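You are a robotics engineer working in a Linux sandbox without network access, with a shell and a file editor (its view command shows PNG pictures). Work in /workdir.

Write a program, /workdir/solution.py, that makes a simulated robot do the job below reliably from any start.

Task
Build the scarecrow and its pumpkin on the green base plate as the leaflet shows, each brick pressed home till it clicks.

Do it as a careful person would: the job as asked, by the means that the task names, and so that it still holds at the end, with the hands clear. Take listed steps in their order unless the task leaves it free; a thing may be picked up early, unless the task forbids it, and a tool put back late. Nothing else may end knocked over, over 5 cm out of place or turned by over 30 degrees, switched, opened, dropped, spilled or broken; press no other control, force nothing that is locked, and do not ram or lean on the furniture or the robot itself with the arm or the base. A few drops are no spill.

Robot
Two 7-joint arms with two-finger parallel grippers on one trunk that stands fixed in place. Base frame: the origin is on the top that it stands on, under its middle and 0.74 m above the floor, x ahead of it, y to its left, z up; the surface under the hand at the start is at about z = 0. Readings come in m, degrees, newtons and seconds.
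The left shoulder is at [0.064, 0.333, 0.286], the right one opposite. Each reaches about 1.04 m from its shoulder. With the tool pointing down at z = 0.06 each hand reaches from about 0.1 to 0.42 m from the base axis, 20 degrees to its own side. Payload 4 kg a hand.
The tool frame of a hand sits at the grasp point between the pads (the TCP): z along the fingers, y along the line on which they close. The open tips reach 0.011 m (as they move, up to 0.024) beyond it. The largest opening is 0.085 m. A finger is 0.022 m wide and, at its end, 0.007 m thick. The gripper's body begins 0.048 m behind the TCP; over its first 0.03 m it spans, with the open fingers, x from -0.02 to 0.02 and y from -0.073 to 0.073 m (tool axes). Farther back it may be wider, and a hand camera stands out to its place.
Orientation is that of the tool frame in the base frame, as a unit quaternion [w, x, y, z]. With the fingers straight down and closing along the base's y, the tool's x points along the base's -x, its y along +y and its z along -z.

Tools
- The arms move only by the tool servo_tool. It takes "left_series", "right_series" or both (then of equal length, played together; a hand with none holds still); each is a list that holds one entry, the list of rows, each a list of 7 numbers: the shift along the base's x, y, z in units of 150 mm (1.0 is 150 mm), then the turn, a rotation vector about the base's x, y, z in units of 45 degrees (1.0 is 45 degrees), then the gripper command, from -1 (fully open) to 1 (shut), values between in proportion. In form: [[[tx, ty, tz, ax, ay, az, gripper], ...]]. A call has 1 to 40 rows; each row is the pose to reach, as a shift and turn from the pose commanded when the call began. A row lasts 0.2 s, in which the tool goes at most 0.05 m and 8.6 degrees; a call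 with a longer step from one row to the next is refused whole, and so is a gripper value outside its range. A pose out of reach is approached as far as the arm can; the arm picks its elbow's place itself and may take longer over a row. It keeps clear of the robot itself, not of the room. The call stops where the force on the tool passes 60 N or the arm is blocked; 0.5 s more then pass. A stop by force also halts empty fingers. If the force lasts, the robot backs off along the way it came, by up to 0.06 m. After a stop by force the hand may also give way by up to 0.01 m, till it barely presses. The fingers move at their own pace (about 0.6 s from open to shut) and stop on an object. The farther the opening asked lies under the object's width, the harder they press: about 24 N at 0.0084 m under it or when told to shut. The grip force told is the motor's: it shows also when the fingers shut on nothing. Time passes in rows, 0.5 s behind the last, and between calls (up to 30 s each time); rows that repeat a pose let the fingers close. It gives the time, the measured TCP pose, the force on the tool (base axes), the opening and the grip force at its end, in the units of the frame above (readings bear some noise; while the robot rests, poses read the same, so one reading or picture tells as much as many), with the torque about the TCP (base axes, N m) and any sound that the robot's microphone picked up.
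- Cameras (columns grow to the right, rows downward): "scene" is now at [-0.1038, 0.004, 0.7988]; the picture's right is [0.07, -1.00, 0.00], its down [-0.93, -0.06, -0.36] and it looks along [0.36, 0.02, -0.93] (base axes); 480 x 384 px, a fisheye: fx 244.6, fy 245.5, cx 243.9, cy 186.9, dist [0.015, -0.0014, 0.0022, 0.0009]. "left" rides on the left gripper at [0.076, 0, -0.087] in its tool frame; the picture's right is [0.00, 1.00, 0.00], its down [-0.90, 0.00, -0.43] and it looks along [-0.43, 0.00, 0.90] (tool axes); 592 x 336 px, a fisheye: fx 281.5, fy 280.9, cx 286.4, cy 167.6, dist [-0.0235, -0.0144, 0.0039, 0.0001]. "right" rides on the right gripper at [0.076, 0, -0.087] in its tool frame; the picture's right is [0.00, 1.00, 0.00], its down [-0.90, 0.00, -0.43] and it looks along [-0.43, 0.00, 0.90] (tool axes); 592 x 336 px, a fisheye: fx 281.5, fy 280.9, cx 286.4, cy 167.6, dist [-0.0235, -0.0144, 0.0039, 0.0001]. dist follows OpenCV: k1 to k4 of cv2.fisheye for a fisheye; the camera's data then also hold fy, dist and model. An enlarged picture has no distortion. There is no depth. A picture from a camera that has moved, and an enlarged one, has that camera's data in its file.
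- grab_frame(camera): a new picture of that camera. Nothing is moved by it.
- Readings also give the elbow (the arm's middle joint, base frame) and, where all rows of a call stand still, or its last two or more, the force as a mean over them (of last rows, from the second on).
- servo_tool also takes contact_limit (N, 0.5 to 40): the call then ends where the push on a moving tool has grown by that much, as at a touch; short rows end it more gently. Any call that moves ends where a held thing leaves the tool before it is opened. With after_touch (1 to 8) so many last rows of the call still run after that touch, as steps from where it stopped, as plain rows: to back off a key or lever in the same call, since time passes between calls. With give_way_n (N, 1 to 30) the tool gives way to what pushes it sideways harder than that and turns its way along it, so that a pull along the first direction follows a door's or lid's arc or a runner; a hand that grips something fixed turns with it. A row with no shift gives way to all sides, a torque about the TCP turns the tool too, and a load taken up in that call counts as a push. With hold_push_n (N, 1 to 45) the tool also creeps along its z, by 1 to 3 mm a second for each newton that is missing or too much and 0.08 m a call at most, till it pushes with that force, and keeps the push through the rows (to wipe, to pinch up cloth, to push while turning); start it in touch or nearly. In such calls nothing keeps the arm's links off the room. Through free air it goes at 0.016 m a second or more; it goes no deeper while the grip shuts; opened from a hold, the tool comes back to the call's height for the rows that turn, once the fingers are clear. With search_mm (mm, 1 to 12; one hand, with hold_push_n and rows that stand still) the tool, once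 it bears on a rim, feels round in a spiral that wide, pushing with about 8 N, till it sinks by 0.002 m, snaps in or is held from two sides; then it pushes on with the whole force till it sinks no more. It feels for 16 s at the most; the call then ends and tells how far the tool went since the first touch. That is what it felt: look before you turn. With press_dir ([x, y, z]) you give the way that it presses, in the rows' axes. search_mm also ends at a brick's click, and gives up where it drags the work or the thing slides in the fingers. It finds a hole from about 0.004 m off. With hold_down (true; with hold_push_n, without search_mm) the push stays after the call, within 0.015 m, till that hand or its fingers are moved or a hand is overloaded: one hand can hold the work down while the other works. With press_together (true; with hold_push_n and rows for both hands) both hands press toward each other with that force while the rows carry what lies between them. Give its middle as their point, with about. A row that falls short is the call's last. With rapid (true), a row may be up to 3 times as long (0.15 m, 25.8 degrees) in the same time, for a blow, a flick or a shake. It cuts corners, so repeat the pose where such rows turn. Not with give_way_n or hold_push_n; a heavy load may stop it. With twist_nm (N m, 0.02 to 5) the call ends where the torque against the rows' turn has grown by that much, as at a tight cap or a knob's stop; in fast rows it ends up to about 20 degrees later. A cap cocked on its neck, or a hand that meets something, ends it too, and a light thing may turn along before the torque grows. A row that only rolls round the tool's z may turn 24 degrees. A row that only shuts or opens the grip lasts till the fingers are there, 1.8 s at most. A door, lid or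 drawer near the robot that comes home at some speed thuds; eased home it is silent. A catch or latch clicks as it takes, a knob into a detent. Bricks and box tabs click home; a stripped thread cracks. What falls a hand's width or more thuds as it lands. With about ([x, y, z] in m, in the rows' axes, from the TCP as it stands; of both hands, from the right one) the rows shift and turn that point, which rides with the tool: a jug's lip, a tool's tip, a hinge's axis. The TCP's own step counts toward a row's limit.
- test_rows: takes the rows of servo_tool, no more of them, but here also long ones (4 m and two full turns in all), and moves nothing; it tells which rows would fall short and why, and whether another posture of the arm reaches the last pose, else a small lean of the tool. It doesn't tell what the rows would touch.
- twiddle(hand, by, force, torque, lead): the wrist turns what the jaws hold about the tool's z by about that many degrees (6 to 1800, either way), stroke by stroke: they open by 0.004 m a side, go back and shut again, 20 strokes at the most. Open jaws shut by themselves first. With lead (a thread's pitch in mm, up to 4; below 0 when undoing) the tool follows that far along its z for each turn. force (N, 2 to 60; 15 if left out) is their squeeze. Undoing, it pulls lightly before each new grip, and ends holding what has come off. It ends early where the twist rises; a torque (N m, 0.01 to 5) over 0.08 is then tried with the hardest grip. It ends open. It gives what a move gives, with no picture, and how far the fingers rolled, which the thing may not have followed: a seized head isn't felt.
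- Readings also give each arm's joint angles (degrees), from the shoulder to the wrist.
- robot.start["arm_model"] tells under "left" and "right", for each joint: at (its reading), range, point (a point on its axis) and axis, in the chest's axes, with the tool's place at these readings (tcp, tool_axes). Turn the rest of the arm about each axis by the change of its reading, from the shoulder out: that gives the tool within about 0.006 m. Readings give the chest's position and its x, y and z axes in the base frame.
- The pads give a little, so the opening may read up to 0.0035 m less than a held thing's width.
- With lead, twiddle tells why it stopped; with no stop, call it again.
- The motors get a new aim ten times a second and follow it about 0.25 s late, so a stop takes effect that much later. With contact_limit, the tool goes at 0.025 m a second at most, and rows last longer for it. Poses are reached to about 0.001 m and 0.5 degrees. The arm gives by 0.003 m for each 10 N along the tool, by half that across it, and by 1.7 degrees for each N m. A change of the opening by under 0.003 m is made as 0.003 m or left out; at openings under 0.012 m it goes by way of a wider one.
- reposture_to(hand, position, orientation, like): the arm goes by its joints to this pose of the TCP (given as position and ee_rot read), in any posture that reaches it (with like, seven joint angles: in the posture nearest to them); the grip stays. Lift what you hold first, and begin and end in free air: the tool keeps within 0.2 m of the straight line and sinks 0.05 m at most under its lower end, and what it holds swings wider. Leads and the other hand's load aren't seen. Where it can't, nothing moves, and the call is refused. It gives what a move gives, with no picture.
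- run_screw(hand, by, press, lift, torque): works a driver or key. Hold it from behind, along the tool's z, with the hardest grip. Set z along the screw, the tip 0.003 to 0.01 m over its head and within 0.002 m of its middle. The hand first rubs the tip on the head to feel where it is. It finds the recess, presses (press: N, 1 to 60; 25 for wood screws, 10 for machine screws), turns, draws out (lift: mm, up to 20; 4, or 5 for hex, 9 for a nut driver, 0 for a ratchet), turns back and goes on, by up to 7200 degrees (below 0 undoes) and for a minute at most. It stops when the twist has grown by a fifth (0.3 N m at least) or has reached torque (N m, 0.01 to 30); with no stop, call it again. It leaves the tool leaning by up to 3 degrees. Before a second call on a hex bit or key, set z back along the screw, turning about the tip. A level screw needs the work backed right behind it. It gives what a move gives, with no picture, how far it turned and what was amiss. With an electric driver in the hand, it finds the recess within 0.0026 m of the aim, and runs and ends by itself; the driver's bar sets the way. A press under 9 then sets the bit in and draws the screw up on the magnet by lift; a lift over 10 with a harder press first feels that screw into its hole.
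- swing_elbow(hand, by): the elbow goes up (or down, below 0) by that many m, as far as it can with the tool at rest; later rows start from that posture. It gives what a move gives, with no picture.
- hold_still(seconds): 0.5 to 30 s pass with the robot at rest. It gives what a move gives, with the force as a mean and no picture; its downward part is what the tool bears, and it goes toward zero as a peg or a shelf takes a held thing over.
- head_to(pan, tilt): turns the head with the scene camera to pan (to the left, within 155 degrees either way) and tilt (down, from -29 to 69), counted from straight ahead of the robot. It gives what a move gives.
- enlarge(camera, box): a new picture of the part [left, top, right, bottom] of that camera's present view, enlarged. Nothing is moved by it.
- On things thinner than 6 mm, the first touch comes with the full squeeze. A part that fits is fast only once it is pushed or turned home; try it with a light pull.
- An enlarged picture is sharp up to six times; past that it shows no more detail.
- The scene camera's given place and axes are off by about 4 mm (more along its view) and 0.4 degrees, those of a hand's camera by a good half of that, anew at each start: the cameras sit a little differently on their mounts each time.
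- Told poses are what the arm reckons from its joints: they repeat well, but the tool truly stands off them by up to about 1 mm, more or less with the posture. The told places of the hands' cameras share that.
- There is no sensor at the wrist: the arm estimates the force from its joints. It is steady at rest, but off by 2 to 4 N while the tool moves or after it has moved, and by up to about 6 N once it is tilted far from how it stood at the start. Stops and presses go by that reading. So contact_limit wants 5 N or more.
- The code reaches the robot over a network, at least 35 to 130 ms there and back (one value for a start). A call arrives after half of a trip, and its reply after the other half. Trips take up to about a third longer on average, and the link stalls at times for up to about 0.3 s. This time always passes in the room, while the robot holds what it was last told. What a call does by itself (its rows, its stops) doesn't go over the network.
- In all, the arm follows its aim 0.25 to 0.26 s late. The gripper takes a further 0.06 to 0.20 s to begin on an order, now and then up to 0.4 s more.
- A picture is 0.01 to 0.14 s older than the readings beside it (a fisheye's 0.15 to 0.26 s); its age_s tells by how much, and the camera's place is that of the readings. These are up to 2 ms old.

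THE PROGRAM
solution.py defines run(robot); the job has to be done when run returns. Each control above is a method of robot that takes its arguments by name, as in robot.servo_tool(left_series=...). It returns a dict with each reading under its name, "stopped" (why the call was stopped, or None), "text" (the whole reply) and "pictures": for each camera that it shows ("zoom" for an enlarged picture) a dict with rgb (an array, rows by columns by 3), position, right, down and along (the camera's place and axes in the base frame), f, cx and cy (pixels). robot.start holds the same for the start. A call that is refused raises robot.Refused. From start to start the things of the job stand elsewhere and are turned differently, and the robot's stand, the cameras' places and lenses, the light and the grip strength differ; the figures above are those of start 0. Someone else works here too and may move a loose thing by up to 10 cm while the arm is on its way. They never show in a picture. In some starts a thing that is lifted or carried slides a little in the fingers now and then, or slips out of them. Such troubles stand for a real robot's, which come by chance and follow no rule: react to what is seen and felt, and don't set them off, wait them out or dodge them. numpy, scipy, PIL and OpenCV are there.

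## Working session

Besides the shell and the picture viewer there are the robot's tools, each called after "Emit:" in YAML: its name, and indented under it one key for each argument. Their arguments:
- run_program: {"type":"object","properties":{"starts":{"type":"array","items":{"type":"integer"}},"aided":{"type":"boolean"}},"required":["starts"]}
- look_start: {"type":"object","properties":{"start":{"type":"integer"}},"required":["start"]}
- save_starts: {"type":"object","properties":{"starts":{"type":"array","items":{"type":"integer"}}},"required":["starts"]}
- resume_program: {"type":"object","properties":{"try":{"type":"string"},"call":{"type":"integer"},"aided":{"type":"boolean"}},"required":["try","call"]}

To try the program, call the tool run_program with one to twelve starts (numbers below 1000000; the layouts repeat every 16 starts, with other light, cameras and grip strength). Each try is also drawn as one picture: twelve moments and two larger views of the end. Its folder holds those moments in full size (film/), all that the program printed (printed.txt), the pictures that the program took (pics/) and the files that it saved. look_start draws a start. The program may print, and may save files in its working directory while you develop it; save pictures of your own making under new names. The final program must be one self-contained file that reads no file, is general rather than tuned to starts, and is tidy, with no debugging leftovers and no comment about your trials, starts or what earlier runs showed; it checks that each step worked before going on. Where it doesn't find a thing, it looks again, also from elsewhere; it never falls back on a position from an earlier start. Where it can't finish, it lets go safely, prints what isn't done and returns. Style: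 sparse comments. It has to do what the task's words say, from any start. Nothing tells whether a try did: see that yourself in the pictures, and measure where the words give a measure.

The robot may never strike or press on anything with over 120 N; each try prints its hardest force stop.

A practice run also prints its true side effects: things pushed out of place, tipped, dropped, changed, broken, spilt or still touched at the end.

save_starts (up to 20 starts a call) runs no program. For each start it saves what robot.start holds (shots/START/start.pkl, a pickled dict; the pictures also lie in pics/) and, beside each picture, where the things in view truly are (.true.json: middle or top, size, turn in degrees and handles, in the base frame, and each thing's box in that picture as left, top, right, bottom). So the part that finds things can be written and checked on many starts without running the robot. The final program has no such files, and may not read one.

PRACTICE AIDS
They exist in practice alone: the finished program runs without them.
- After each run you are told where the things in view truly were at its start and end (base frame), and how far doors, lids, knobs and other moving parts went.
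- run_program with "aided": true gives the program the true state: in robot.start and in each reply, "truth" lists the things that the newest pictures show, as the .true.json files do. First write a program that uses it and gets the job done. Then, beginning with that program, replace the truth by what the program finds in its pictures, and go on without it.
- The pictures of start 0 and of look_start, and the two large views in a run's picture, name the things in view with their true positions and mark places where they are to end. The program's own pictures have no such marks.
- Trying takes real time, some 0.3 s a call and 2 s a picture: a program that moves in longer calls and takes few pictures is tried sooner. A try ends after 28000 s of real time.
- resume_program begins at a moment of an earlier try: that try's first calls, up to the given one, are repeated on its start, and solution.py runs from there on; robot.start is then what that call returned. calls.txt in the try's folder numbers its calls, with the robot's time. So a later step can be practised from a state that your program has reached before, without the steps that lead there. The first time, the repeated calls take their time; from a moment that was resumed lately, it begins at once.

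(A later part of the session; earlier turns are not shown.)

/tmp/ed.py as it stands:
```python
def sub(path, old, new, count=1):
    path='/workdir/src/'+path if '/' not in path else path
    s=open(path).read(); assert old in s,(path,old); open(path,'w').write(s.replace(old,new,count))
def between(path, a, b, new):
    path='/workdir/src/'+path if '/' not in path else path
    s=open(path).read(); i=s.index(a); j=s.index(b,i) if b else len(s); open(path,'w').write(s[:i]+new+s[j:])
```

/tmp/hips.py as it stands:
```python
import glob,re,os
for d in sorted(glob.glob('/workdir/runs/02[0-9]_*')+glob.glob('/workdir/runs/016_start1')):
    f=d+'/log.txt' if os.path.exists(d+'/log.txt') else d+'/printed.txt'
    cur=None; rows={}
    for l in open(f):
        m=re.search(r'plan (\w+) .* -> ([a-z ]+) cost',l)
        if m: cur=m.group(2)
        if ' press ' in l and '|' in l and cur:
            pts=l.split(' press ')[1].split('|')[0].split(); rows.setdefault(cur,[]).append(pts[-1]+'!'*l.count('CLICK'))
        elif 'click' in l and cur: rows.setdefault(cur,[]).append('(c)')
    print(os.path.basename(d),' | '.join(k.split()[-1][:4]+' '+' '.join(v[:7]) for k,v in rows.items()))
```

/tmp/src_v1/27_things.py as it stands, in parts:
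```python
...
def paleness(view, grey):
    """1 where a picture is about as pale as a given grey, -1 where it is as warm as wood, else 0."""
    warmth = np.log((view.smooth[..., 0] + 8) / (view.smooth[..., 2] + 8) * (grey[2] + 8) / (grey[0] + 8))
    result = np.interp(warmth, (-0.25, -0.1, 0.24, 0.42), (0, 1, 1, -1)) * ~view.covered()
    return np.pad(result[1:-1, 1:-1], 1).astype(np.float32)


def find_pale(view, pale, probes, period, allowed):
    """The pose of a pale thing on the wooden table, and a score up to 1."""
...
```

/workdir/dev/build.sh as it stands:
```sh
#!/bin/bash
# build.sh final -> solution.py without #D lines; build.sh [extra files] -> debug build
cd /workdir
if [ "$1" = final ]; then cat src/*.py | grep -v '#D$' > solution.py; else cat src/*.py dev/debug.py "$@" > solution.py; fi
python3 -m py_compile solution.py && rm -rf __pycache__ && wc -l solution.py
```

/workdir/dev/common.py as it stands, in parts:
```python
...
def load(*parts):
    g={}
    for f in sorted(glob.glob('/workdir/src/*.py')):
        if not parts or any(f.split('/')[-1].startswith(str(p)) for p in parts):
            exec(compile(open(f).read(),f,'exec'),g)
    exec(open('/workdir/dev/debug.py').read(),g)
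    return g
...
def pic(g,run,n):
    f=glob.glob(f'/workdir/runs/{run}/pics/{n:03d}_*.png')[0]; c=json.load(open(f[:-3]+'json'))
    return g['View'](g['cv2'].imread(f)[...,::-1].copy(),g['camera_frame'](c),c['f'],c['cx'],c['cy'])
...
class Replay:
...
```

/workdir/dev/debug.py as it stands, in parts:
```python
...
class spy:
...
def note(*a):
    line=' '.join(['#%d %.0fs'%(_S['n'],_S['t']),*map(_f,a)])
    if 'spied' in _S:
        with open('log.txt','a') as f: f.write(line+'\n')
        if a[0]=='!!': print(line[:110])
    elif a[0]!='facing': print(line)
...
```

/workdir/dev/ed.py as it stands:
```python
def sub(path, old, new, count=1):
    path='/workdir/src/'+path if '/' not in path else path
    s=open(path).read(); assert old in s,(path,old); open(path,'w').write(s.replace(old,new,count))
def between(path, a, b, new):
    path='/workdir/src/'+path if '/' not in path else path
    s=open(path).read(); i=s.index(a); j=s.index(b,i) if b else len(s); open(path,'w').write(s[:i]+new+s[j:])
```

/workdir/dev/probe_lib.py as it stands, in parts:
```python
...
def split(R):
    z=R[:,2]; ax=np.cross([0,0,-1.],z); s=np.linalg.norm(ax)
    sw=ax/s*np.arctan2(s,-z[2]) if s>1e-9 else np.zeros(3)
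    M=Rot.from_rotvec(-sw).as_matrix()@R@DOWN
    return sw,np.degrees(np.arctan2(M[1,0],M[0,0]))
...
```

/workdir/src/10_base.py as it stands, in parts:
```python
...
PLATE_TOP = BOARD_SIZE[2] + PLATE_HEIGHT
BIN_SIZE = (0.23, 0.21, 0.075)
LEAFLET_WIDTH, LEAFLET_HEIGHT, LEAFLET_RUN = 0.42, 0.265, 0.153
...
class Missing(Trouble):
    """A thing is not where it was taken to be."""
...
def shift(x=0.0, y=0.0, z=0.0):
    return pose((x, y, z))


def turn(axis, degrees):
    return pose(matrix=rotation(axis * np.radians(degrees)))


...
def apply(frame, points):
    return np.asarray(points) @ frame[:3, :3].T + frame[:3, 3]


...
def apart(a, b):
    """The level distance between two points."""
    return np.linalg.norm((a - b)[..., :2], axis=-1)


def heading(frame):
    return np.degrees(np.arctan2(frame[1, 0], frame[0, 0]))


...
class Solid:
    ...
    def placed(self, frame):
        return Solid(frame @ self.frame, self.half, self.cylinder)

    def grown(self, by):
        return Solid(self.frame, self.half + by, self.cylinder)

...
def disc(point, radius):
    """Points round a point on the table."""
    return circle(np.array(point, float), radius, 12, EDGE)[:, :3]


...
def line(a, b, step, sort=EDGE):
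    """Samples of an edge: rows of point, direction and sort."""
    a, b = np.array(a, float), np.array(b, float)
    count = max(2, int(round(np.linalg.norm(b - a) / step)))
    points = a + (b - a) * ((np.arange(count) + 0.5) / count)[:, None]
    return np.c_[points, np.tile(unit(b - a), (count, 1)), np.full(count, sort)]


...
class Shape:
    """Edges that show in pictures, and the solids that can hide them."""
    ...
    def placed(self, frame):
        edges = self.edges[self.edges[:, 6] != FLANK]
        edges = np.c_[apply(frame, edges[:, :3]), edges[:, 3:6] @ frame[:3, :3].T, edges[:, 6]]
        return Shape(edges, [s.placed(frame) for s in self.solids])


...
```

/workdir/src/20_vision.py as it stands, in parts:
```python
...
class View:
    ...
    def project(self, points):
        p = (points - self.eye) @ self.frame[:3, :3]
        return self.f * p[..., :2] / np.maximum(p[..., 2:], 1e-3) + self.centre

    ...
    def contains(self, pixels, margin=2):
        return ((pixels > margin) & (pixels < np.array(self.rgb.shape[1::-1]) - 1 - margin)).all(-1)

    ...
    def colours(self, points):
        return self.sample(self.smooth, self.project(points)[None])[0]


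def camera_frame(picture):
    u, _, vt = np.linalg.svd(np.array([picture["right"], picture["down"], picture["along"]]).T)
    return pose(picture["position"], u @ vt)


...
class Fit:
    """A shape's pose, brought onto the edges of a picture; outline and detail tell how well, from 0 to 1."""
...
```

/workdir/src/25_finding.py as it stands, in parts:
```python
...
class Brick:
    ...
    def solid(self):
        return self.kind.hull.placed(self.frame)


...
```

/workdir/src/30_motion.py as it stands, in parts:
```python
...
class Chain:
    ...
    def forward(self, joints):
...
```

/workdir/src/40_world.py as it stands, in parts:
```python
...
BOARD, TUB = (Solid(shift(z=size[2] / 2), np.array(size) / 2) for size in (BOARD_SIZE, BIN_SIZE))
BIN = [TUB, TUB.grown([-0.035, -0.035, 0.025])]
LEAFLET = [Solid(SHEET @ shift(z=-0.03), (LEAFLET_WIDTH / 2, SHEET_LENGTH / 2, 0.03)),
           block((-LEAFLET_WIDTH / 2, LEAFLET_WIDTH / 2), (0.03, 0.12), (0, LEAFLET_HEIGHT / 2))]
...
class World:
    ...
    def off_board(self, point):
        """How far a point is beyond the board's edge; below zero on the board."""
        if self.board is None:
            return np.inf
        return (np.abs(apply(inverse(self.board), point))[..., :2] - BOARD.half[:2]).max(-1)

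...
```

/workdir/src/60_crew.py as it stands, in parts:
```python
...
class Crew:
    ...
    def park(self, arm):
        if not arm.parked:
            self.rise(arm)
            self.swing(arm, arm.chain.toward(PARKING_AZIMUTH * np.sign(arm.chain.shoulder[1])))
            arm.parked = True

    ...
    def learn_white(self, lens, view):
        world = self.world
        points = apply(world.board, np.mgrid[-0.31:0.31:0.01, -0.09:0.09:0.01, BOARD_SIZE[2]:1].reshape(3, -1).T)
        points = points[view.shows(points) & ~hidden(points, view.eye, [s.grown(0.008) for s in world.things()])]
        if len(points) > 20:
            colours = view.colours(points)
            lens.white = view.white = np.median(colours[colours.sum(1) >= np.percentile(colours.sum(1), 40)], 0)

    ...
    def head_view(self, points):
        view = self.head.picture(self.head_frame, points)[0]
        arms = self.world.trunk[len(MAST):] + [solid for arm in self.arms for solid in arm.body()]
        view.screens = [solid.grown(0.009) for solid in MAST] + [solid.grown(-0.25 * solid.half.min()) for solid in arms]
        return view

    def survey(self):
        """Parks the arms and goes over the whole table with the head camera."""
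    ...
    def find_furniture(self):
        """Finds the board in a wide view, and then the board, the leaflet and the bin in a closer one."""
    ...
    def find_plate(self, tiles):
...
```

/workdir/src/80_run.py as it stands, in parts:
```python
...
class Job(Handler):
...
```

View /tmp/m.png

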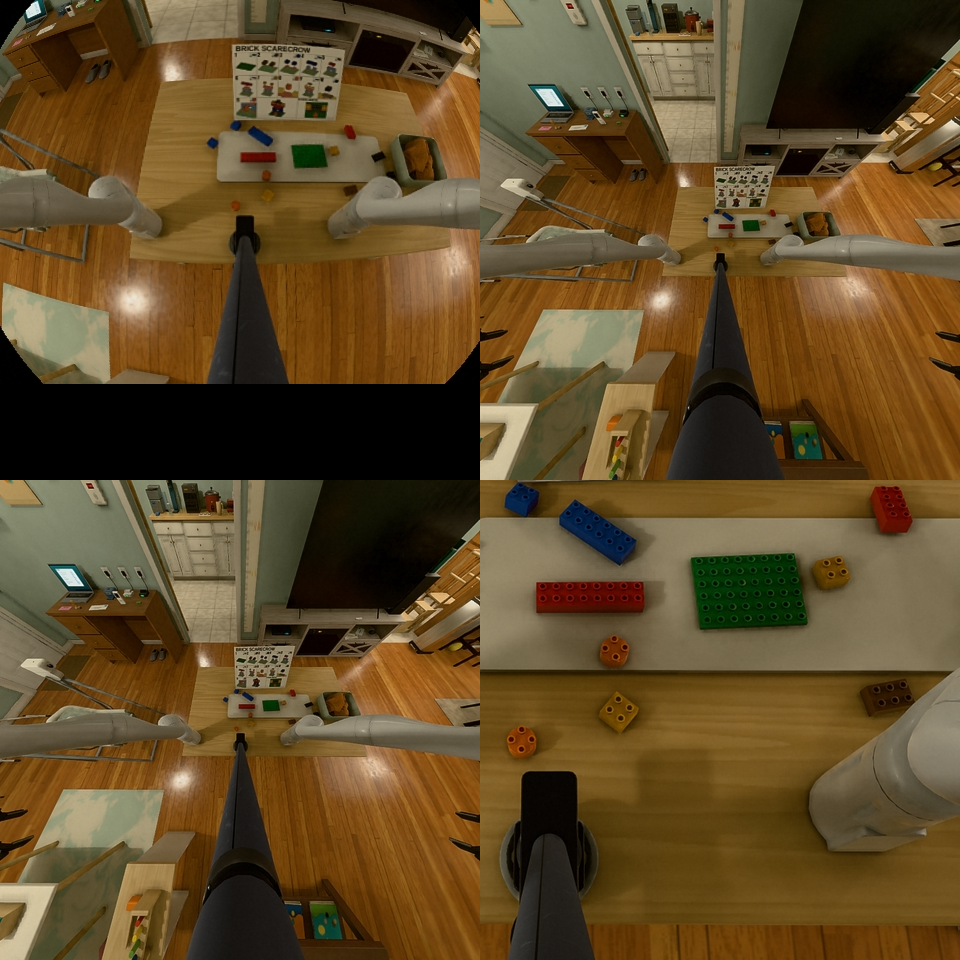

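```bash
cd /workdir && python3 - <<'E'
import sys; sys.path.insert(0,'dev')
from ed import *
between('60_crew.py','    def find_furniture(self):','    def find_plate(self, tiles):','''    def find_furniture(self):
        """Finds the board, the leaflet and the bin, each first in a wide view and then in a close one."""
        world = self.world
        wide = self.head_view(disc((0.3, 0, 0), 1.0))
        links = np.vstack([np.linspace(*arm.chain.forward(arm.joints)[1][[1, 3]], 30) for arm in self.arms])
        grey = np.median(wide.colours(links[wide.contains(wide.project(links))]), 0)

        def find(probes, period, allowed):
            rough = find_pale(wide, paleness(wide, grey), probes, period, allowed)[0]
            view = self.head_view(apply(rough, probes(0.07).reshape(-1, 3)))
            view.screens = wide.screens
            frame, score = find_pale(view, paleness(view, grey), probes, period, lambda p: apart(p, rough[:3, 3]) < 0.07)
            note(probes.__name__[:-7], rough[:2, 3] * 1e3, frame[:2, 3] * 1e3, heading(frame), score, view.f)  #D
            return frame if score > 0.25 else None, view

        board, view = find(board_probes, 180, lambda places: np.abs(places[:, 1]) < 0.6)
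        if board is not None:
            world.board = board
        if world.board is None:
            raise Missing("the board is not in sight")
        self.learn_white(self.head, view)
        for name, probes, period, solids in (("leaflet", leaflet_probes, 360, LEAFLET), ("bin", bin_probes, 180, BIN)):
            frame = find(probes, period, lambda places: np.abs(world.off_board(places) - 0.22) < 0.15)[0]
            if frame is not None:
                setattr(world, name, frame)
                wide.screens = wide.screens + [solid.placed(frame) for solid in solids]

''')
E
cat > /tmp/probe_sv.py <<'E'
def run(robot):
    j=Job(spy(robot)); j.survey()
    for l in open('log.txt'):
        if l.split()[2] in('board','leaflet','bin','plate'): print(l.split(None,2)[2].strip(),end='; ')
    print(len(j.world.loose))
E
dev/build.sh /tmp/probe_sv.py
```

```text
2348 solution.py
```

Emit:
run_program:
  starts: [2,5,8,14]

```text
start 2: the program ran to its end; ended at 37 s after 20 calls; force stops 0; side effects: none; picture: runs/026_start2/film.png
truly, at the start (base frame, m): green base plate middle [0.323, -0.24, 0.014], turned 93.0 degrees; brown two-by-three brick middle [0.136, -0.468, 0.012], turned -3.0 degrees; brown two-by-three brick middle [0.186, -0.387, 0.012], turned -79.0 degrees; blue two-by-two brick middle [0.453, 0.035, 0.016], turned 152.0 degrees; blue two-by-two brick middle [0.374, 0.122, 0.016], turned 51.0 degrees; blue two-by-six brick middle [0.401, -0.059, 0.021], turned -129.0 degrees; red two-by-four brick middle [0.437, -0.429, 0.019], turned 178.0 degrees; red two-by-eight brick middle [0.31, -0.048, 0.021], turned 90.0 degrees; yellow two-by-two brick middle [0.344, -0.341, 0.021], turned 13.0 degrees; yellow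 two-by-two brick middle [0.167, -0.079, 0.012], turned -130.0 degrees; orange round brick middle [0.238, -0.075, 0.021], turned -132.0 degrees; black two-by-four building plate middle [0.331, -0.542, 0.014], turned 111.0 degrees; black two-by-two brick middle [0.246, -0.579, 0.016], turned -77.0 degrees; orange round brick middle [0.131, 0.031, 0.012], turned 46.0 degrees; scarecrow leaflet middle [0.588, -0.165, 0.133], turned -88.0 degrees; orange t-shirt middle [0.317, -0.742, 0.033], its own corners (two of the hem, then the upper outer ends) [[0.262, -0.773, 0.006], [0.273, -0.707, 0.006], [0.298, -0.658, 0.008], [0.345, -0.766, 0.005]], the middle of its top edge [0.317, -0.68, 0.031], 21% lying open
truly, at the end (base frame, m): green base plate middle [0.323, -0.24, 0.014], turned 93.0 degrees; brown two-by-three brick middle [0.136, -0.468, 0.012], turned -3.0 degrees; brown two-by-three brick middle [0.186, -0.387, 0.012], turned -79.0 degrees; blue two-by-two brick middle [0.453, 0.035, 0.016], turned 152.0 degrees; blue two-by-two brick middle [0.374, 0.122, 0.016], turned 51.0 degrees; blue two-by-six brick middle [0.401, -0.059, 0.021], turned -129.0 degrees; red two-by-four brick middle [0.437, -0.429, 0.019], turned 178.0 degrees; red two-by-eight brick middle [0.31, -0.048, 0.021], turned 90.0 degrees; yellow two-by-two brick middle [0.344, -0.341, 0.021], turned 13.0 degrees; yellow two-by-two brick middle [0.167, -0.079, 0.012], turned -130.0 degrees; orange round brick middle [0.238, -0.075, 0.021], turned -132.0 degrees; black two-by-four building plate middle [0.331, -0.542, 0.014], turned 111.0 degrees; black two-by-two brick middle [0.246, -0.579, 0.016], turned -77.0 degrees; orange round brick middle [0.131, 0.031, 0.012], turned 46.0 degrees
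board [340 -233] [335 -235] 90.40 0.77 464.10; leaflet [585 -168] [582 -172] -88.60 0.92 567.20; bin [314 -747] [323 -746] 179.40 0.74 764.20; plate [329 -244 15] 92.88; 12

start 5: the program ran to its end; ended at 27 s after 20 calls; force stops 0; side effects: none; picture: runs/026_start5/film.png
truly, at the start (base frame, m): green base plate middle [0.333, -0.207, 0.014], turned 120.0 degrees; brown two-by-three brick middle [0.211, -0.529, 0.019], turned -164.0 degrees; brown two-by-three brick middle [0.087, -0.426, 0.012], turned -38.0 degrees; blue two-by-two brick middle [0.44, 0.0, 0.018], turned -37.0 degrees; blue two-by-two brick middle [0.292, 0.083, 0.021], turned -85.0 degrees; blue two-by-six brick middle [0.385, 0.106, 0.019], turned -14.0 degrees; red two-by-four brick middle [0.311, -0.381, 0.021], turned 87.0 degrees; red two-by-eight brick middle [0.31, -0.048, 0.021], turned 90.0 degrees; yellow two-by-two brick middle [0.465, -0.286, 0.012], turned -16.0 degrees; yellow two-by-two brick middle [0.218, 0.129, 0.012], turned -94.0 degrees; orange round brick middle [0.231, 0.077, 0.021], turned -15.0 degrees; black two-by-four building plate middle [0.365, -0.465, 0.014], turned -79.0 degrees; black two-by-two brick middle [0.213, -0.444, 0.019], turned 58.0 degrees; orange round brick middle [0.133, -0.037, 0.012], turned -43.0 degrees; brick play board middle [0.325, -0.23, 0.005], turned -90.0 degrees; scarecrow leaflet middle [0.619, -0.189, 0.133], turned -92.0 degrees
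truly, at the end (base frame, m): green base plate middle [0.333, -0.207, 0.014], turned 120.0 degrees; brown two-by-three brick middle [0.211, -0.529, 0.019], turned -164.0 degrees; brown two-by-three brick middle [0.087, -0.426, 0.012], turned -38.0 degrees; blue two-by-two brick middle [0.44, 0.0, 0.018], turned -37.0 degrees; blue two-by-two brick middle [0.292, 0.083, 0.021], turned -85.0 degrees; blue two-by-six brick middle [0.385, 0.106, 0.019], turned -14.0 degrees; red two-by-four brick middle [0.311, -0.381, 0.021], turned 87.0 degrees; red two-by-eight brick middle [0.31, -0.048, 0.021], turned 90.0 degrees; yellow two-by-two brick middle [0.465, -0.286, 0.012], turned -16.0 degrees; yellow two-by-two brick middle [0.218, 0.129, 0.012], turned -94.0 degrees; orange round brick middle [0.231, 0.077, 0.021], turned -15.0 degrees; black two-by-four building plate middle [0.365, -0.465, 0.014], turned -79.0 degrees; black two-by-two brick middle [0.213, -0.444, 0.019], turned 58.0 degrees; orange round brick middle [0.133, -0.037, 0.012], turned -43.0 degrees
board [324 -218] [323 -224] 90.10 0.74 462.40; leaflet [601 -183] [598 -183] -92.70 0.79 565.10; bin [298 -726] [310 -731] 0.50 0.76 745.50; plate [329 -202 15] 120.65; 11

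start 8: the program ran to its end; ended at 26 s after 20 calls; force stops 0; side effects: none; picture: runs/026_start8/film.png
truly, at the start (base frame, m): green base plate middle [0.402, -0.08, 0.014], turned -2.0 degrees; brown two-by-three brick middle [0.728, -0.146, 0.017], turned -93.0 degrees; brown two-by-three brick middle [0.579, -0.21, 0.012], turned -16.0 degrees; blue two-by-two brick middle [0.225, 0.076, 0.021], turned 172.0 degrees; blue two-by-two brick middle [0.079, 0.103, 0.016], turned 135.0 degrees; blue two-by-six brick middle [0.13, 0.032, 0.021], turned 178.0 degrees; red two-by-four brick middle [0.684, 0.025, 0.021], turned -1.0 degrees; red two-by-eight brick middle [0.215, -0.038, 0.021], turned -179.0 degrees; yellow two-by-two brick middle [0.381, 0.059, 0.021], turned -72.0 degrees; yellow two-by-two brick middle [0.149, -0.281, 0.012], turned 71.0 degrees; orange round brick middle [0.073, -0.094, 0.021], turned -147.0 degrees; black two-by-four building plate middle [0.558, -0.062, 0.014], turned 169.0 degrees; black two-by-two brick middle [0.547, -0.124, 0.021], turned 178.0 degrees; orange round brick middle [0.181, -0.16, 0.012], turned -30.0 degrees; scarecrow leaflet middle [0.368, 0.233, 0.133], turned 2.0 degrees; brick play board middle [0.397, -0.023, 0.005], turned 0.0 degrees
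truly, at the end (base frame, m): green base plate middle [0.402, -0.08, 0.014], turned -2.0 degrees; brown two-by-three brick middle [0.728, -0.146, 0.017], turned -93.0 degrees; brown two-by-three brick middle [0.579, -0.21, 0.012], turned -16.0 degrees; blue two-by-two brick middle [0.225, 0.076, 0.021], turned 172.0 degrees; blue two-by-two brick middle [0.079, 0.103, 0.016], turned 135.0 degrees; blue two-by-six brick middle [0.13, 0.032, 0.021], turned 178.0 degrees; red two-by-four brick middle [0.684, 0.025, 0.021], turned -1.0 degrees; red two-by-eight brick middle [0.215, -0.038, 0.021], turned -179.0 degrees; yellow two-by-two brick middle [0.381, 0.059, 0.021], turned -72.0 degrees; yellow two-by-two brick middle [0.149, -0.281, 0.012], turned 71.0 degrees; orange round brick middle [0.073, -0.094, 0.021], turned -147.0 degrees; black two-by-four building plate middle [0.558, -0.062, 0.014], turned 169.0 degrees; black two-by-two brick middle [0.547, -0.124, 0.021], turned 178.0 degrees; orange round brick middle [0.181, -0.16, 0.012], turned -30.0 degrees
board [403 -15] [400 -18] 0.70 0.74 585.00; leaflet [372 220] [374 218] 1.90 0.74 545.20; bin [882 -43] [894 -37] -1.50 0.84 1101.60; plate [405 -74 15] -1.29; 13

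start 14: the program ran to its end; ended at 27 s after 20 calls; force stops 0; side effects: none; picture: runs/026_start14/film.png
truly, at the start (base frame, m): green base plate middle [0.369, 0.129, 0.014], turned -8.0 degrees; brown two-by-three brick middle [0.187, -0.129, 0.012], turned 158.0 degrees; brown two-by-three brick middle [0.124, -0.009, 0.012], turned 53.0 degrees; blue two-by-two brick middle [0.361, 0.373, 0.021], turned -131.0 degrees; blue two-by-two brick middle [0.455, 0.504, 0.012], turned -5.0 degrees; blue two-by-six brick middle [0.387, 0.477, 0.021], turned 96.0 degrees; red two-by-four brick middle [0.435, -0.03, 0.02], turned 8.0 degrees; red two-by-eight brick middle [0.31, 0.352, 0.021], turned 90.0 degrees; yellow two-by-two brick middle [0.401, 0.242, 0.021], turned 123.0 degrees; yellow two-by-two brick middle [0.186, 0.407, 0.012], turned 80.0 degrees; orange round brick middle [0.217, 0.498, 0.016], turned 40.0 degrees; black two-by-four building plate middle [0.328, -0.151, 0.014], turned 31.0 degrees; black two-by-two brick middle [0.26, -0.036, 0.021], turned -170.0 degrees; orange round brick middle [0.207, 0.318, 0.016], turned 133.0 degrees; scarecrow leaflet middle [0.594, 0.04, 0.133], turned -88.0 degrees; brick play board middle [0.325, 0.17, 0.005], turned -90.0 degrees
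truly, at the end (base frame, m): green base plate middle [0.369, 0.129, 0.014], turned -8.0 degrees; brown two-by-three brick middle [0.187, -0.129, 0.012], turned 158.0 degrees; brown two-by-three brick middle [0.124, -0.009, 0.012], turned 53.0 degrees; blue two-by-two brick middle [0.361, 0.373, 0.021], turned -131.0 degrees; blue two-by-two brick middle [0.455, 0.504, 0.012], turned -5.0 degrees; blue two-by-six brick middle [0.387, 0.477, 0.021], turned 96.0 degrees; red two-by-four brick middle [0.435, -0.03, 0.02], turned 8.0 degrees; red two-by-eight brick middle [0.31, 0.352, 0.021], turned 90.0 degrees; yellow two-by-two brick middle [0.401, 0.242, 0.021], turned 123.0 degrees; yellow two-by-two brick middle [0.186, 0.407, 0.012], turned 80.0 degrees; orange round brick middle [0.217, 0.498, 0.016], turned 40.0 degrees; black two-by-four building plate middle [0.328, -0.151, 0.014], turned 31.0 degrees; black two-by-two brick middle [0.26, -0.036, 0.021], turned -170.0 degrees; orange round brick middle [0.207, 0.318, 0.016], turned 133.0 degrees
board [333 179] [330 174] 89.70 0.78 462.40; leaflet [581 50] [580 42] -87.90 0.90 575.10; bin [309 -327] [314 -333] 91.50 0.92 927.10; plate [374 132 15] 172.23; 12
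```

```bash
cd /workdir && export OMP_NUM_THREADS=1 && python3 - <<'E'
import sys,json; sys.path.insert(0,'dev')
from common import *
import numpy as np, cv2
g=load()
for i in (2,11):
  for c in ('scene','left','right'):
    t=json.load(open(f'/workdir/shots/{i}/pics/000_{c}.true.json')); t=t if isinstance(t,list) else t['things']
    for x in t:
        if 'bin' in x['name']: print(i,c,x)
ims=[]
for run,fr,off in (('026_start2',(.305,-.735,90),(6,-4)),('026_start5',(.305,-.735,90),(-4,5)),('026_start14',(.305,-.335,90),(5,3)),('026_start8',(.397+.505,-.023-.02,0),(3,6))):
    v=pic(g,run,14); im=v.rgb.copy()
    F=g['shift'](fr[0]+off[0]/1e3,fr[1]+off[1]/1e3)@g['turn'](g['Z'],fr[2])
    for z in (0,.075):
        p=v.project(g['apply'](F,g['rectangle'](.115,.105,z)))
        cv2.polylines(im,[np.round(p).astype(np.int32)],True,(255,255,0),1)
    ims.append(im)
cv2.imwrite('/tmp/m.png',np.vstack([np.hstack(ims[:2]),np.hstack(ims[2:])])[...,::-1])
E
```

```text
11 scene {'name': 'small laundry bin', 'centre': [0.305, -0.735, 0.038], 'size': [0.23, 0.21, 0.075], 'yaw': -90.0, 'tilt': 0, 'foot_top_z': [0.0, 0.075], 'box': [283, 124, 350, 174]}
11 left {'name': 'small laundry bin', 'centre': [0.305, -0.735, 0.038], 'size': [0.23, 0.21, 0.075], 'yaw': -90.0, 'tilt': 0, 'foot_top_z': [0.0, 0.075], 'box': [-18, 60, 15, 161]}
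11 right {'name': 'small laundry bin', 'centre': [0.305, -0.735, 0.038], 'size': [0.23, 0.21, 0.075], 'yaw': -90.0, 'tilt': 0, 'foot_top_z': [0.0, 0.075], 'box': [32, -109, 277, 106]}
```

View /tmp/m.png

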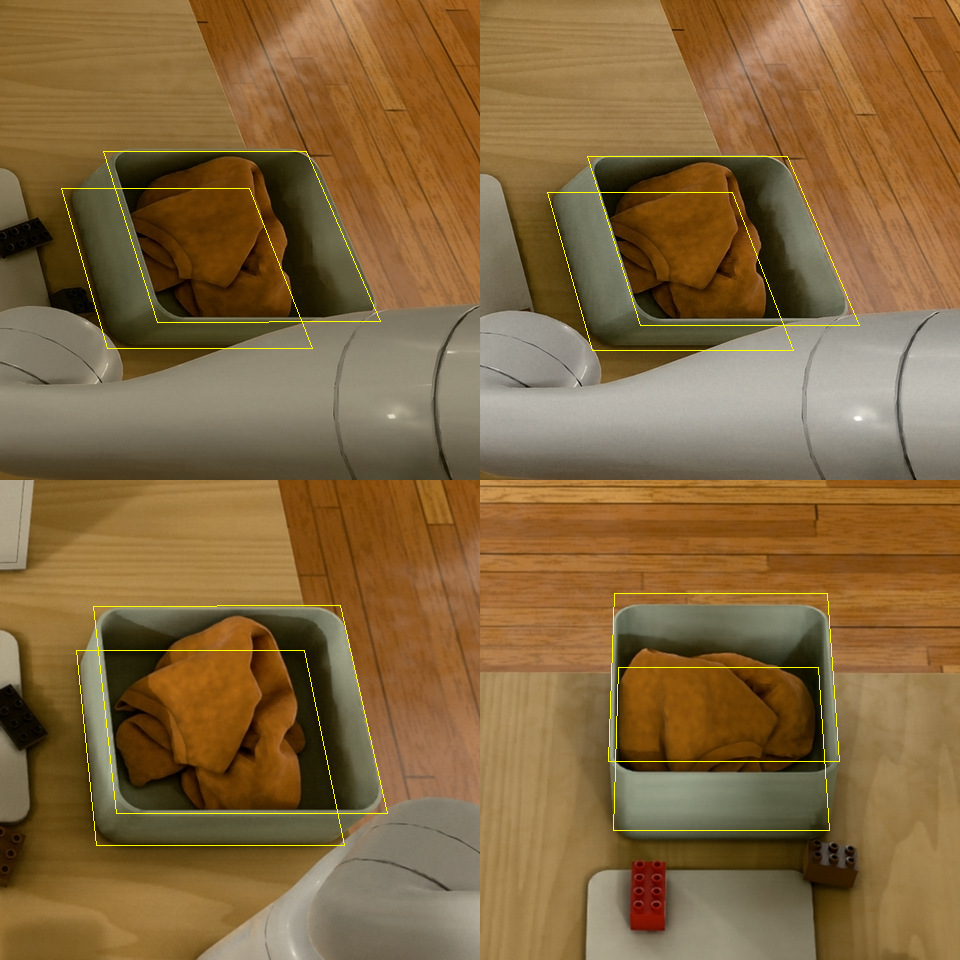

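```bash
cd /workdir && export OMP_NUM_THREADS=1 && python3 - <<'E'
import sys,json; sys.path.insert(0,'dev')
from common import *
import numpy as np, cv2
g=load(); globals().update({k:v for k,v in g.items() if k[0]!='_' and k not in('time',)})
def sides(length,width,z,corner=0.025):
    a,b=length/2,width/2
    return np.vstack([line((corner-a,s*b,z),(a-corner,s*b,z),0.005) for s in(-1,1)]+[line((s*a,corner-b,z),(s*a,b-corner,z),0.005) for s in(-1,1)])
shape=Shape(np.vstack([sides(.23,.21,z) for z in (0,.075)]),[TUB])
for run,est,tr in (('026_start2',(323,-746,179.4),(311,-739)),('026_start5',(310,-731,.5),(301,-730)),('026_start14',(314,-333,91.5),(310,-332)),('026_start8',(894,-37,-1.5),(895,-37))):
    v=pic(g,run,14)
    for t in (0,90):
        F=shift(est[0]/1e3,est[1]/1e3)@turn(Z,est[2]+t)
        f=Fit(v,shape,F,(0.02,0.02,0.0005,0.05,0.05,5),0.02)
        f=Fit(v,shape,f.frame,(0.02,0.02,0.0005,0.05,0.05,5),0.005)
        print(run,t,(f.frame[:3,3]*1e3).round(),round(heading(f.frame),1),round(f.outline,2),tr)
E
```

```text
026_start2 0 [ 323. -737.    0.] 179.7 0.48 (311, -739)
026_start2 90 [ 316. -747.   -0.] -90.3 0.58 (311, -739)
026_start5 0 [ 315. -722.   -0.] 0.4 0.49 (301, -730)
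026_start5 90 [ 309. -733.   -0.] 90.4 0.54 (301, -730)
026_start14 0 [ 313. -334.    0.] 90.0 0.47 (310, -332)
026_start14 90 [ 318. -326.    0.] 179.9 0.48 (310, -332)
026_start8 0 [892. -37.  -0.] 0.2 0.58 (895, -37)
026_start8 90 [899. -47.   0.] 90.2 0.48 (895, -37)
```

```bash
cd /workdir && export OMP_NUM_THREADS=1 && python3 - <<'E'
import sys,json; sys.path.insert(0,'dev')
from common import *
import numpy as np, cv2
g=load(); globals().update({k:v for k,v in g.items() if k[0]!='_' and k not in('time',)})
for size in (.22,.23):
  g['BIN_SIZE']=(size,size,.075)
  for run,tr in (('026_start2',(311,-739)),('026_start5',(301,-730)),('026_start14',(310,-332)),('026_start8',(895,-37))):
    R=Replay(run); j=Job(R)
    g['note']=lambda *a: print(*[np.round(x,2) if not isinstance(x,str) else x for x in a],tr) if a[0]=='bin' else None
    for arm in j.arms: j.park(arm)
    R.head_to(); j.head_frame=camera_frame(R.grab_frame()['pictures']['scene']); j.find_furniture()
E
```

```text
bin [ 321.5 -745. ] [ 323. -750.] 89.5 0.76 764.2 (311, -739)
bin [ 300.  -723.5] [ 313.5 -735. ] 1.3 0.91 745.5 (301, -730)
bin [ 313. -325.] [ 315.  -331.5] -179.7 0.94 927.1 (310, -332)
bin [891.  -41.5] [903. -38.] 0.0 1.0 1101.6 (895, -37)
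bin [ 326.5 -751.5] [ 323.  -756.5] -0.5 0.85 764.2 (311, -739)
bin [ 300. -725.] [ 310.  -741.5] 0.4 0.8 745.5 (301, -730)
bin [ 315. -327.] [ 315. -335.] 1.0 0.99 927.1 (310, -332)
bin [891.5 -35. ] [906.5 -33. ] 0.9 0.75 1101.6 (895, -37)
```

```bash
cd /workdir && export OMP_NUM_THREADS=1 && python3 - <<'E'
import sys; sys.path.insert(0,'dev')
from ed import *
sub('10_base.py','BIN_SIZE = (0.23, 0.21, 0.075)','BIN_SIZE = (0.22, 0.22, 0.075)')
sub('40_world.py','BIN = [TUB, TUB.grown([-0.035, -0.035, 0.025])]','BIN = [TUB.grown([0.006, 0.006, 0]), TUB.grown([-0.03, -0.03, 0.025])]')
sub('60_crew.py','("bin", bin_probes, 180, BIN)','("bin", bin_probes, 90, BIN)')
E
cat /tmp/t7.py; cp /tmp/t7.py dev/t_plan.py; cp /tmp/hips.py dev/hips.py; (python3 /tmp/t7.py 2 8 11 13 14 2>&1 | tail -20); dev/build.sh
```

```text
import sys; sys.path.insert(0,'/workdir/dev')
from common import *
g=load(); globals().update(g)
for i in map(int,sys.argv[1:]):
    w,arms=true_world(g,i); P=Planner(w,arms); t=time.time(); out=[]
    for a in arms: a.parked=True; a.aim=shift(z=1)
    P.choose_facing(arms)
    for b in w.loose:
        if P.boxed_in(b,arms):
            p=P.aside(b,arms); out.append('EARLY '+b.kind.colour+(' %.1f'%p.cost if p else ' none'))
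            if p: b.frame=p.goal.frame
    for st in STEPS:
        for k in range(3):
            t0=time.time()
            ps=[p for p in (P.toward(st,b,arms) for b in w.loose if b.kind is st.kind) if p]
            if not ps: out.append(st.name+':NONE'); w.built.append(st); break
            p=min(ps,key=lambda p:p.cost+(0 if p.goal.step else 3))
            for a in arms: a.parked=a is not p.arm
            tilt=180-lean(p.grasp.tool)
            out.append('%s%s%.1f%s'%(p.arm.name[0].upper(),'' if p.goal.step else '*',p.cost,'/%d'%round(tilt) if tilt>1 else '')+('(%.0fs)'%(time.time()-t0) if time.time()-t0>4 else ''))
            if p.goal.step: w.loose.remove(p.brick); w.built.append(st); break
            p.brick.frame=p.goal.frame
    print(i,'%.0fs'%(time.time()-t),*out,flush=True)
2 15s R1.8/32 R1.9/32 R0.5 R0.6/10 R0.3 R0.4 R0.0 R0.4 R0.8/18 R0.1 R0.1 R*1.8/21 R0.0 R1.1/25
8 8s R0.6 R0.7/10 R0.0 R0.5/10 R0.4/10 R0.7/18 R0.0 R0.1 L1.2/18 L0.2 L0.0 L0.3 L1.1/25
11 18s R1.0/10 R*2.1/44 R0.7 R0.3 L0.5 L0.3 R0.7 R0.2 R0.1 R0.7/10 R0.1 R0.0 R1.1 L1.6/25
13 11s R0.5 R0.2 R0.0 R0.5/10 L1.6/25 R0.9 R0.2 R0.0 L0.5 L0.0 L1.0 R2.1/32 R1.4/25
14 11s L0.6 L1.1/18 L0.0 L0.5 L0.2 L0.1 L1.0/10 L0.1 L1.3/32 L1.1/18 L*2.4 L0.2 L0.1 R1.6/25
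2343 solution.py
```

Emit:
run_program:
  starts: [43,44,45,54]

```text
start 43: the program ran to its end; ended at 1230 s after 826 calls; force stops 0; side effects: none; picture: runs/027_start43/film.png
truly, at the start (base frame, m): green base plate middle [0.314, -0.255, 0.014], turned -48.0 degrees; brown two-by-three brick middle [0.114, -0.406, 0.012], turned 177.0 degrees; brown two-by-three brick middle [0.262, -0.448, 0.021], turned 180.0 degrees; blue two-by-two brick middle [0.31, 0.073, 0.021], turned -32.0 degrees; blue two-by-two brick middle [0.411, 0.13, 0.012], turned 3.0 degrees; blue two-by-six brick middle [0.411, 0.027, 0.021], turned -107.0 degrees; red two-by-four brick middle [0.412, -0.439, 0.021], turned 115.0 degrees; red two-by-eight brick middle [0.31, -0.048, 0.021], turned 90.0 degrees; yellow two-by-two brick middle [0.46, -0.245, 0.012], turned -123.0 degrees; yellow two-by-two brick middle [0.165, 0.036, 0.012], turned -86.0 degrees; orange round brick middle [0.226, -0.032, 0.021], turned 24.0 degrees; black two-by-four building plate middle [0.314, -0.529, 0.014], turned -62.0 degrees; black two-by-two brick middle [0.186, -0.571, 0.012], turned 136.0 degrees; orange round brick middle [0.109, -0.048, 0.012], turned 144.0 degrees; brick play board middle [0.325, -0.23, 0.005], turned -90.0 degrees; scarecrow leaflet middle [0.611, -0.199, 0.133], turned -91.0 degrees
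truly, at the end (base frame, m): green base plate middle [0.315, -0.253, 0.014], turned -47.0 degrees; brown two-by-three brick middle [0.287, -0.236, 0.027], turned -137.0 degrees; brown two-by-three brick middle [0.331, -0.282, 0.027], turned -137.0 degrees; blue two-by-two brick middle [0.325, -0.288, 0.046], turned -47.0 degrees; blue two-by-two brick middle [0.281, -0.241, 0.046], turned 44.0 degrees; blue two-by-six brick middle [0.303, -0.264, 0.066], turned -47.0 degrees; red two-by-four brick middle [0.303, -0.264, 0.085], turned 133.0 degrees; red two-by-eight brick middle [0.303, -0.264, 0.104], turned 133.0 degrees; yellow two-by-two brick middle [0.336, -0.299, 0.123], turned -137.0 degrees; yellow two-by-two brick middle [0.27, -0.229, 0.123], turned -47.0 degrees; orange round brick middle [0.303, -0.264, 0.123], turned 44.0 degrees; black two-by-four building plate middle [0.303, -0.264, 0.136], turned -47.0 degrees; black two-by-two brick middle [0.303, -0.264, 0.149], turned -46.0 degrees; orange round brick middle [0.338, -0.231, 0.027], turned -137.0 degrees
#116 237s !! the left arm stopped: stopped in row 3 (left hand): the held thing left the tool; the commanded p
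The left hand sits flush, but no click was heard.
#531 832s !! the right arm stopped: stopped in row 1 (right hand): the held thing left the tool; the commanded
#761 1132s !! the black 2x2 brick is not where it was

start 44: the program ran to its end; ended at 752 s after 476 calls; force stops 0; side effects: none; picture: runs/027_start44/film.png
truly, at the start (base frame, m): green base plate middle [0.327, -0.212, 0.014], turned 104.0 degrees; brown two-by-three brick middle [0.104, -0.445, 0.012], turned 96.0 degrees; brown two-by-three brick middle [0.262, -0.413, 0.021], turned -82.0 degrees; blue two-by-two brick middle [0.387, -0.026, 0.021], turned -175.0 degrees; blue two-by-two brick middle [0.462, 0.074, 0.012], turned -7.0 degrees; blue two-by-six brick middle [0.358, 0.063, 0.021], turned 1.0 degrees; red two-by-four brick middle [0.391, -0.408, 0.021], turned 68.0 degrees; red two-by-eight brick middle [0.31, -0.048, 0.021], turned 90.0 degrees; yellow two-by-two brick middle [0.448, -0.215, 0.017], turned -134.0 degrees; yellow two-by-two brick middle [0.19, 0.053, 0.012], turned -170.0 degrees; orange round brick middle [0.192, -0.073, 0.012], turned 120.0 degrees; black two-by-four building plate middle [0.339, -0.559, 0.014], turned 26.0 degrees; black two-by-two brick middle [0.188, -0.415, 0.012], turned 59.0 degrees; orange round brick middle [0.262, 0.115, 0.016], turned 160.0 degrees; orange t-shirt middle [0.317, -0.742, 0.033], its own corners (two of the hem, then the upper outer ends) [[0.262, -0.773, 0.006], [0.273, -0.707, 0.006], [0.298, -0.658, 0.008], [0.345, -0.766, 0.005]], the middle of its top edge [0.317, -0.68, 0.031], 21% lying open; brick play board middle [0.325, -0.23, 0.005], turned -90.0 degrees
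truly, at the end (base frame, m): green base plate middle [0.332, -0.213, 0.014], turned 104.0 degrees; brown two-by-three brick middle [0.316, -0.184, 0.027], turned -166.0 degrees; brown two-by-three brick middle [0.332, -0.246, 0.027], turned 14.0 degrees; blue two-by-two brick middle [0.324, -0.248, 0.046], turned -166.0 degrees; blue two-by-two brick middle [0.308, -0.186, 0.046], turned 14.0 degrees; blue two-by-six brick middle [0.316, -0.217, 0.066], turned -76.0 degrees; red two-by-four brick middle [0.316, -0.217, 0.085], turned 104.0 degrees; red two-by-eight brick middle [0.316, -0.217, 0.104], turned 104.0 degrees; yellow two-by-two brick middle [0.304, -0.17, 0.123], turned -166.0 degrees; yellow two-by-two brick middle [0.328, -0.263, 0.123], turned -165.0 degrees; orange round brick middle [0.316, -0.217, 0.123], turned 105.0 degrees; black two-by-four building plate middle [0.316, -0.217, 0.136], turned 105.0 degrees; black two-by-two brick middle [0.316, -0.217, 0.149], turned 105.0 degrees; orange round brick middle [0.363, -0.205, 0.027], turned -166.0 degrees
#148 239s !! the fingers missed the blue 2x6 brick

start 45: the program ran to its end; ended at 819 s after 503 calls; force stops 0; side effects: none; picture: runs/027_start45/film.png
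truly, at the start (base frame, m): green base plate middle [0.475, -0.003, 0.014], turned -121.0 degrees; brown two-by-three brick middle [0.625, -0.218, 0.012], turned -174.0 degrees; brown two-by-three brick middle [0.699, -0.22, 0.012], turned -42.0 degrees; blue two-by-two brick middle [0.27, 0.04, 0.021], turned 52.0 degrees; blue two-by-two brick middle [0.247, 0.11, 0.012], turned 39.0 degrees; blue two-by-six brick middle [0.121, -0.02, 0.017], turned -51.0 degrees; red two-by-four brick middle [0.675, -0.078, 0.021], turned 11.0 degrees; red two-by-eight brick middle [0.298, -0.04, 0.021], turned -180.0 degrees; yellow two-by-two brick middle [0.599, -0.05, 0.021], turned -133.0 degrees; yellow two-by-two brick middle [0.185, -0.256, 0.012], turned -48.0 degrees; orange round brick middle [0.12, -0.133, 0.012], turned -128.0 degrees; black two-by-four building plate middle [0.718, 0.077, 0.014], turned 179.0 degrees; black two-by-two brick middle [0.83, -0.119, 0.012], turned -114.0 degrees; orange round brick middle [0.218, -0.19, 0.012], turned -157.0 degrees; scarecrow leaflet middle [0.426, 0.289, 0.133], turned 1.0 degrees; brick play board middle [0.48, -0.025, 0.005], turned 0.0 degrees
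truly, at the end (base frame, m): green base plate middle [0.475, -0.002, 0.014], turned -121.0 degrees; brown two-by-three brick middle [0.465, -0.034, 0.027], turned 149.0 degrees; brown two-by-three brick middle [0.498, 0.021, 0.027], turned -31.0 degrees; blue two-by-two brick middle [0.505, 0.017, 0.046], turned 59.0 degrees; blue two-by-two brick middle [0.472, -0.038, 0.046], turned 59.0 degrees; blue two-by-six brick middle [0.489, -0.01, 0.066], turned -121.0 degrees; red two-by-four brick middle [0.488, -0.01, 0.085], turned 59.0 degrees; red two-by-eight brick middle [0.488, -0.01, 0.104], turned -121.0 degrees; yellow two-by-two brick middle [0.513, 0.031, 0.124], turned -121.0 degrees; yellow two-by-two brick middle [0.463, -0.052, 0.123], turned -31.0 degrees; orange round brick middle [0.488, -0.01, 0.123], turned -121.0 degrees; black two-by-four building plate middle [0.488, -0.01, 0.136], turned -121.0 degrees; black two-by-two brick middle [0.488, -0.01, 0.149], turned -121.0 degrees; orange round brick middle [0.447, 0.014, 0.027], turned -31.0 degrees

start 54: the program ran to its end; ended at 764 s after 499 calls; force stops 0; side effects: none; picture: runs/027_start54/film.png
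truly, at the start (base frame, m): green base plate middle [0.302, -0.267, 0.014], turned -26.0 degrees; brown two-by-three brick middle [0.137, -0.464, 0.012], turned -155.0 degrees; brown two-by-three brick middle [0.213, -0.397, 0.019], turned 163.0 degrees; blue two-by-two brick middle [0.458, 0.016, 0.012], turned -106.0 degrees; blue two-by-two brick middle [0.315, 0.128, 0.012], turned 167.0 degrees; blue two-by-six brick middle [0.433, -0.087, 0.02], turned -140.0 degrees; red two-by-four brick middle [0.375, -0.401, 0.021], turned 101.0 degrees; red two-by-eight brick middle [0.31, -0.048, 0.021], turned 90.0 degrees; yellow two-by-two brick middle [0.437, -0.163, 0.019], turned 15.0 degrees; yellow two-by-two brick middle [0.253, 0.062, 0.021], turned 48.0 degrees; orange round brick middle [0.081, -0.069, 0.012], turned -104.0 degrees; black two-by-four building plate middle [0.327, -0.553, 0.014], turned -57.0 degrees; black two-by-two brick middle [0.245, -0.573, 0.017], turned 155.0 degrees; orange round brick middle [0.105, 0.001, 0.012], turned 153.0 degrees; scarecrow leaflet middle [0.598, -0.208, 0.133], turned -92.0 degrees; brick play board middle [0.325, -0.23, 0.005], turned -90.0 degrees
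truly, at the end (base frame, m): green base plate middle [0.302, -0.266, 0.014], turned -24.0 degrees; brown two-by-three brick middle [0.27, -0.26, 0.027], turned -114.0 degrees; brown two-by-three brick middle [0.328, -0.286, 0.027], turned -114.0 degrees; blue two-by-two brick middle [0.325, -0.294, 0.046], turned -114.0 degrees; blue two-by-two brick middle [0.266, -0.268, 0.046], turned 156.0 degrees; blue two-by-six brick middle [0.295, -0.281, 0.066], turned 156.0 degrees; red two-by-four brick middle [0.295, -0.281, 0.085], turned 156.0 degrees; red two-by-eight brick middle [0.295, -0.281, 0.104], turned 156.0 degrees; yellow two-by-two brick middle [0.252, -0.261, 0.123], turned -114.0 degrees; yellow two-by-two brick middle [0.339, -0.3, 0.123], turned 66.0 degrees; orange round brick middle [0.315, -0.237, 0.027], turned -24.0 degrees; black two-by-four building plate middle [0.295, -0.281, 0.136], turned -24.0 degrees; black two-by-two brick middle [0.295, -0.281, 0.149], turned 156.0 degrees; orange round brick middle [0.295, -0.281, 0.123], turned 156.0 degrees
#74 145s !! the fingers missed the brown 2x3 brick
#81 159s !! the brown 2x3 brick is not where it was
```

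```bash
cd /workdir && cat dev/show.sh; grep -n "left hand" runs/027_start43/log.txt | head; awk '/-> left hand/{f=1} /-> right hand/{if(f)exit} f' runs/027_start43/log.txt | cut -c1-230 | head -90
```

```text
#!/bin/bash
# show.sh run [egrep pattern] [width]
d=$(ls -d /workdir/runs/$1* | head -1); f=$d/log.txt; [ -f $f ] || f=$d/printed.txt
grep -v -E '^#[0-9]+ [0-9]+s (board|leaflet|bin|facing|plate) ' $f | grep -E "${2:-.}" | sed -E 's/^#([0-9]+) [0-9]+s +/\1 /; s/brick //; s/sight miss//; s/\b0\.([0-9])/.\1/g; s/(\.[0-9])0\b/\1/g' | cut -c1-${3:-170}
31:#116 237s     > F [-1.40 -0.30 0.00] z 87.40 w 0.00 ['stopped in row 3 (left hand): the held thing left the tool; the commanded pose is now the measured one']
32:#116 237s !! the left arm stopped: stopped in row 3 (left hand): the held thing left the tool; the commanded pose is now the measured one
94:#353 586s plan right yellow 2x2 brick [459 -244 8.42] -> left hand cost 0.04 tilt 1.03 w 47
96:#359 602s plan right yellow 2x2 brick [459 -244 11] -> left hand cost 0.07 tilt 0.58 w 47
#353 586s plan right yellow 2x2 brick [459 -244 8.42] -> left hand cost 0.04 tilt 1.03 w 47
#359 602s   seen [0.01 -0.26 2.21] z 0.83 lean 0.58 merit 1.87
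#359 602s plan right yellow 2x2 brick [459 -244 11] -> left hand cost 0.07 tilt 0.58 w 47
#367 611s   sight miss [0.40 -0.50 44 0.20 -0.90 -0.20] slid [1.30 1.10] n1 sup [0.90 0.77] plate [0.50 0.10] [0.82 0.80]
#369 612s   sight miss [1.10 0.60 12 -0.30 -0.30 -0.10] slid [0.10 0.20] n1 sup [0.89 0.74] plate [0.20 0.00] [0.79 0.83]
#371 616s   dab [-0.11 0.48 3.04] 6.30
#375 620s   press 0.0:6 1.3:9 2.2:10 2.7:15 2.8:20 | side [0.00 2.10] moved [0.40 0.10] 
#376 621s   press 0.0:20 0.1:26 | side [-0.80 -0.20] moved [0.10 0.10] 
#377 621s   sight miss [-0.30 0.00 -0.10 0.20 -0.10 -0.50] slid [0.20 0.40] n1 sup [0.91 0.70] plate [0.60 0.20] [0.79 0.76]
#392 637s   press 0.0:0 2.0:0 3.2:3 3.4:7 3.5:10 3.6:14 3.6:19 3.7:24 3.7:29 | side [-1.10 0.30] moved [-0.10 -0.20] 
#399 648s   after press [0.26 -0.68 -0.51] 0.18 0.79
#412 662s   press 0.0:0 2.2:-0 3.8:3 3.7:6 3.8:10 3.9:16 3.9:20 3.9:24 3.9:29 4.0:33 | side [-0.70 -1.20] moved [-0.40 0.00] 
#425 676s   press 0.0:0 2.1:2 3.9:4 3.9:7 3.9:12 4.0:17 4.0:22 4.0:27 4.1:32 | side [-1.00 -0.70] moved [0.10 -0.30] 
```

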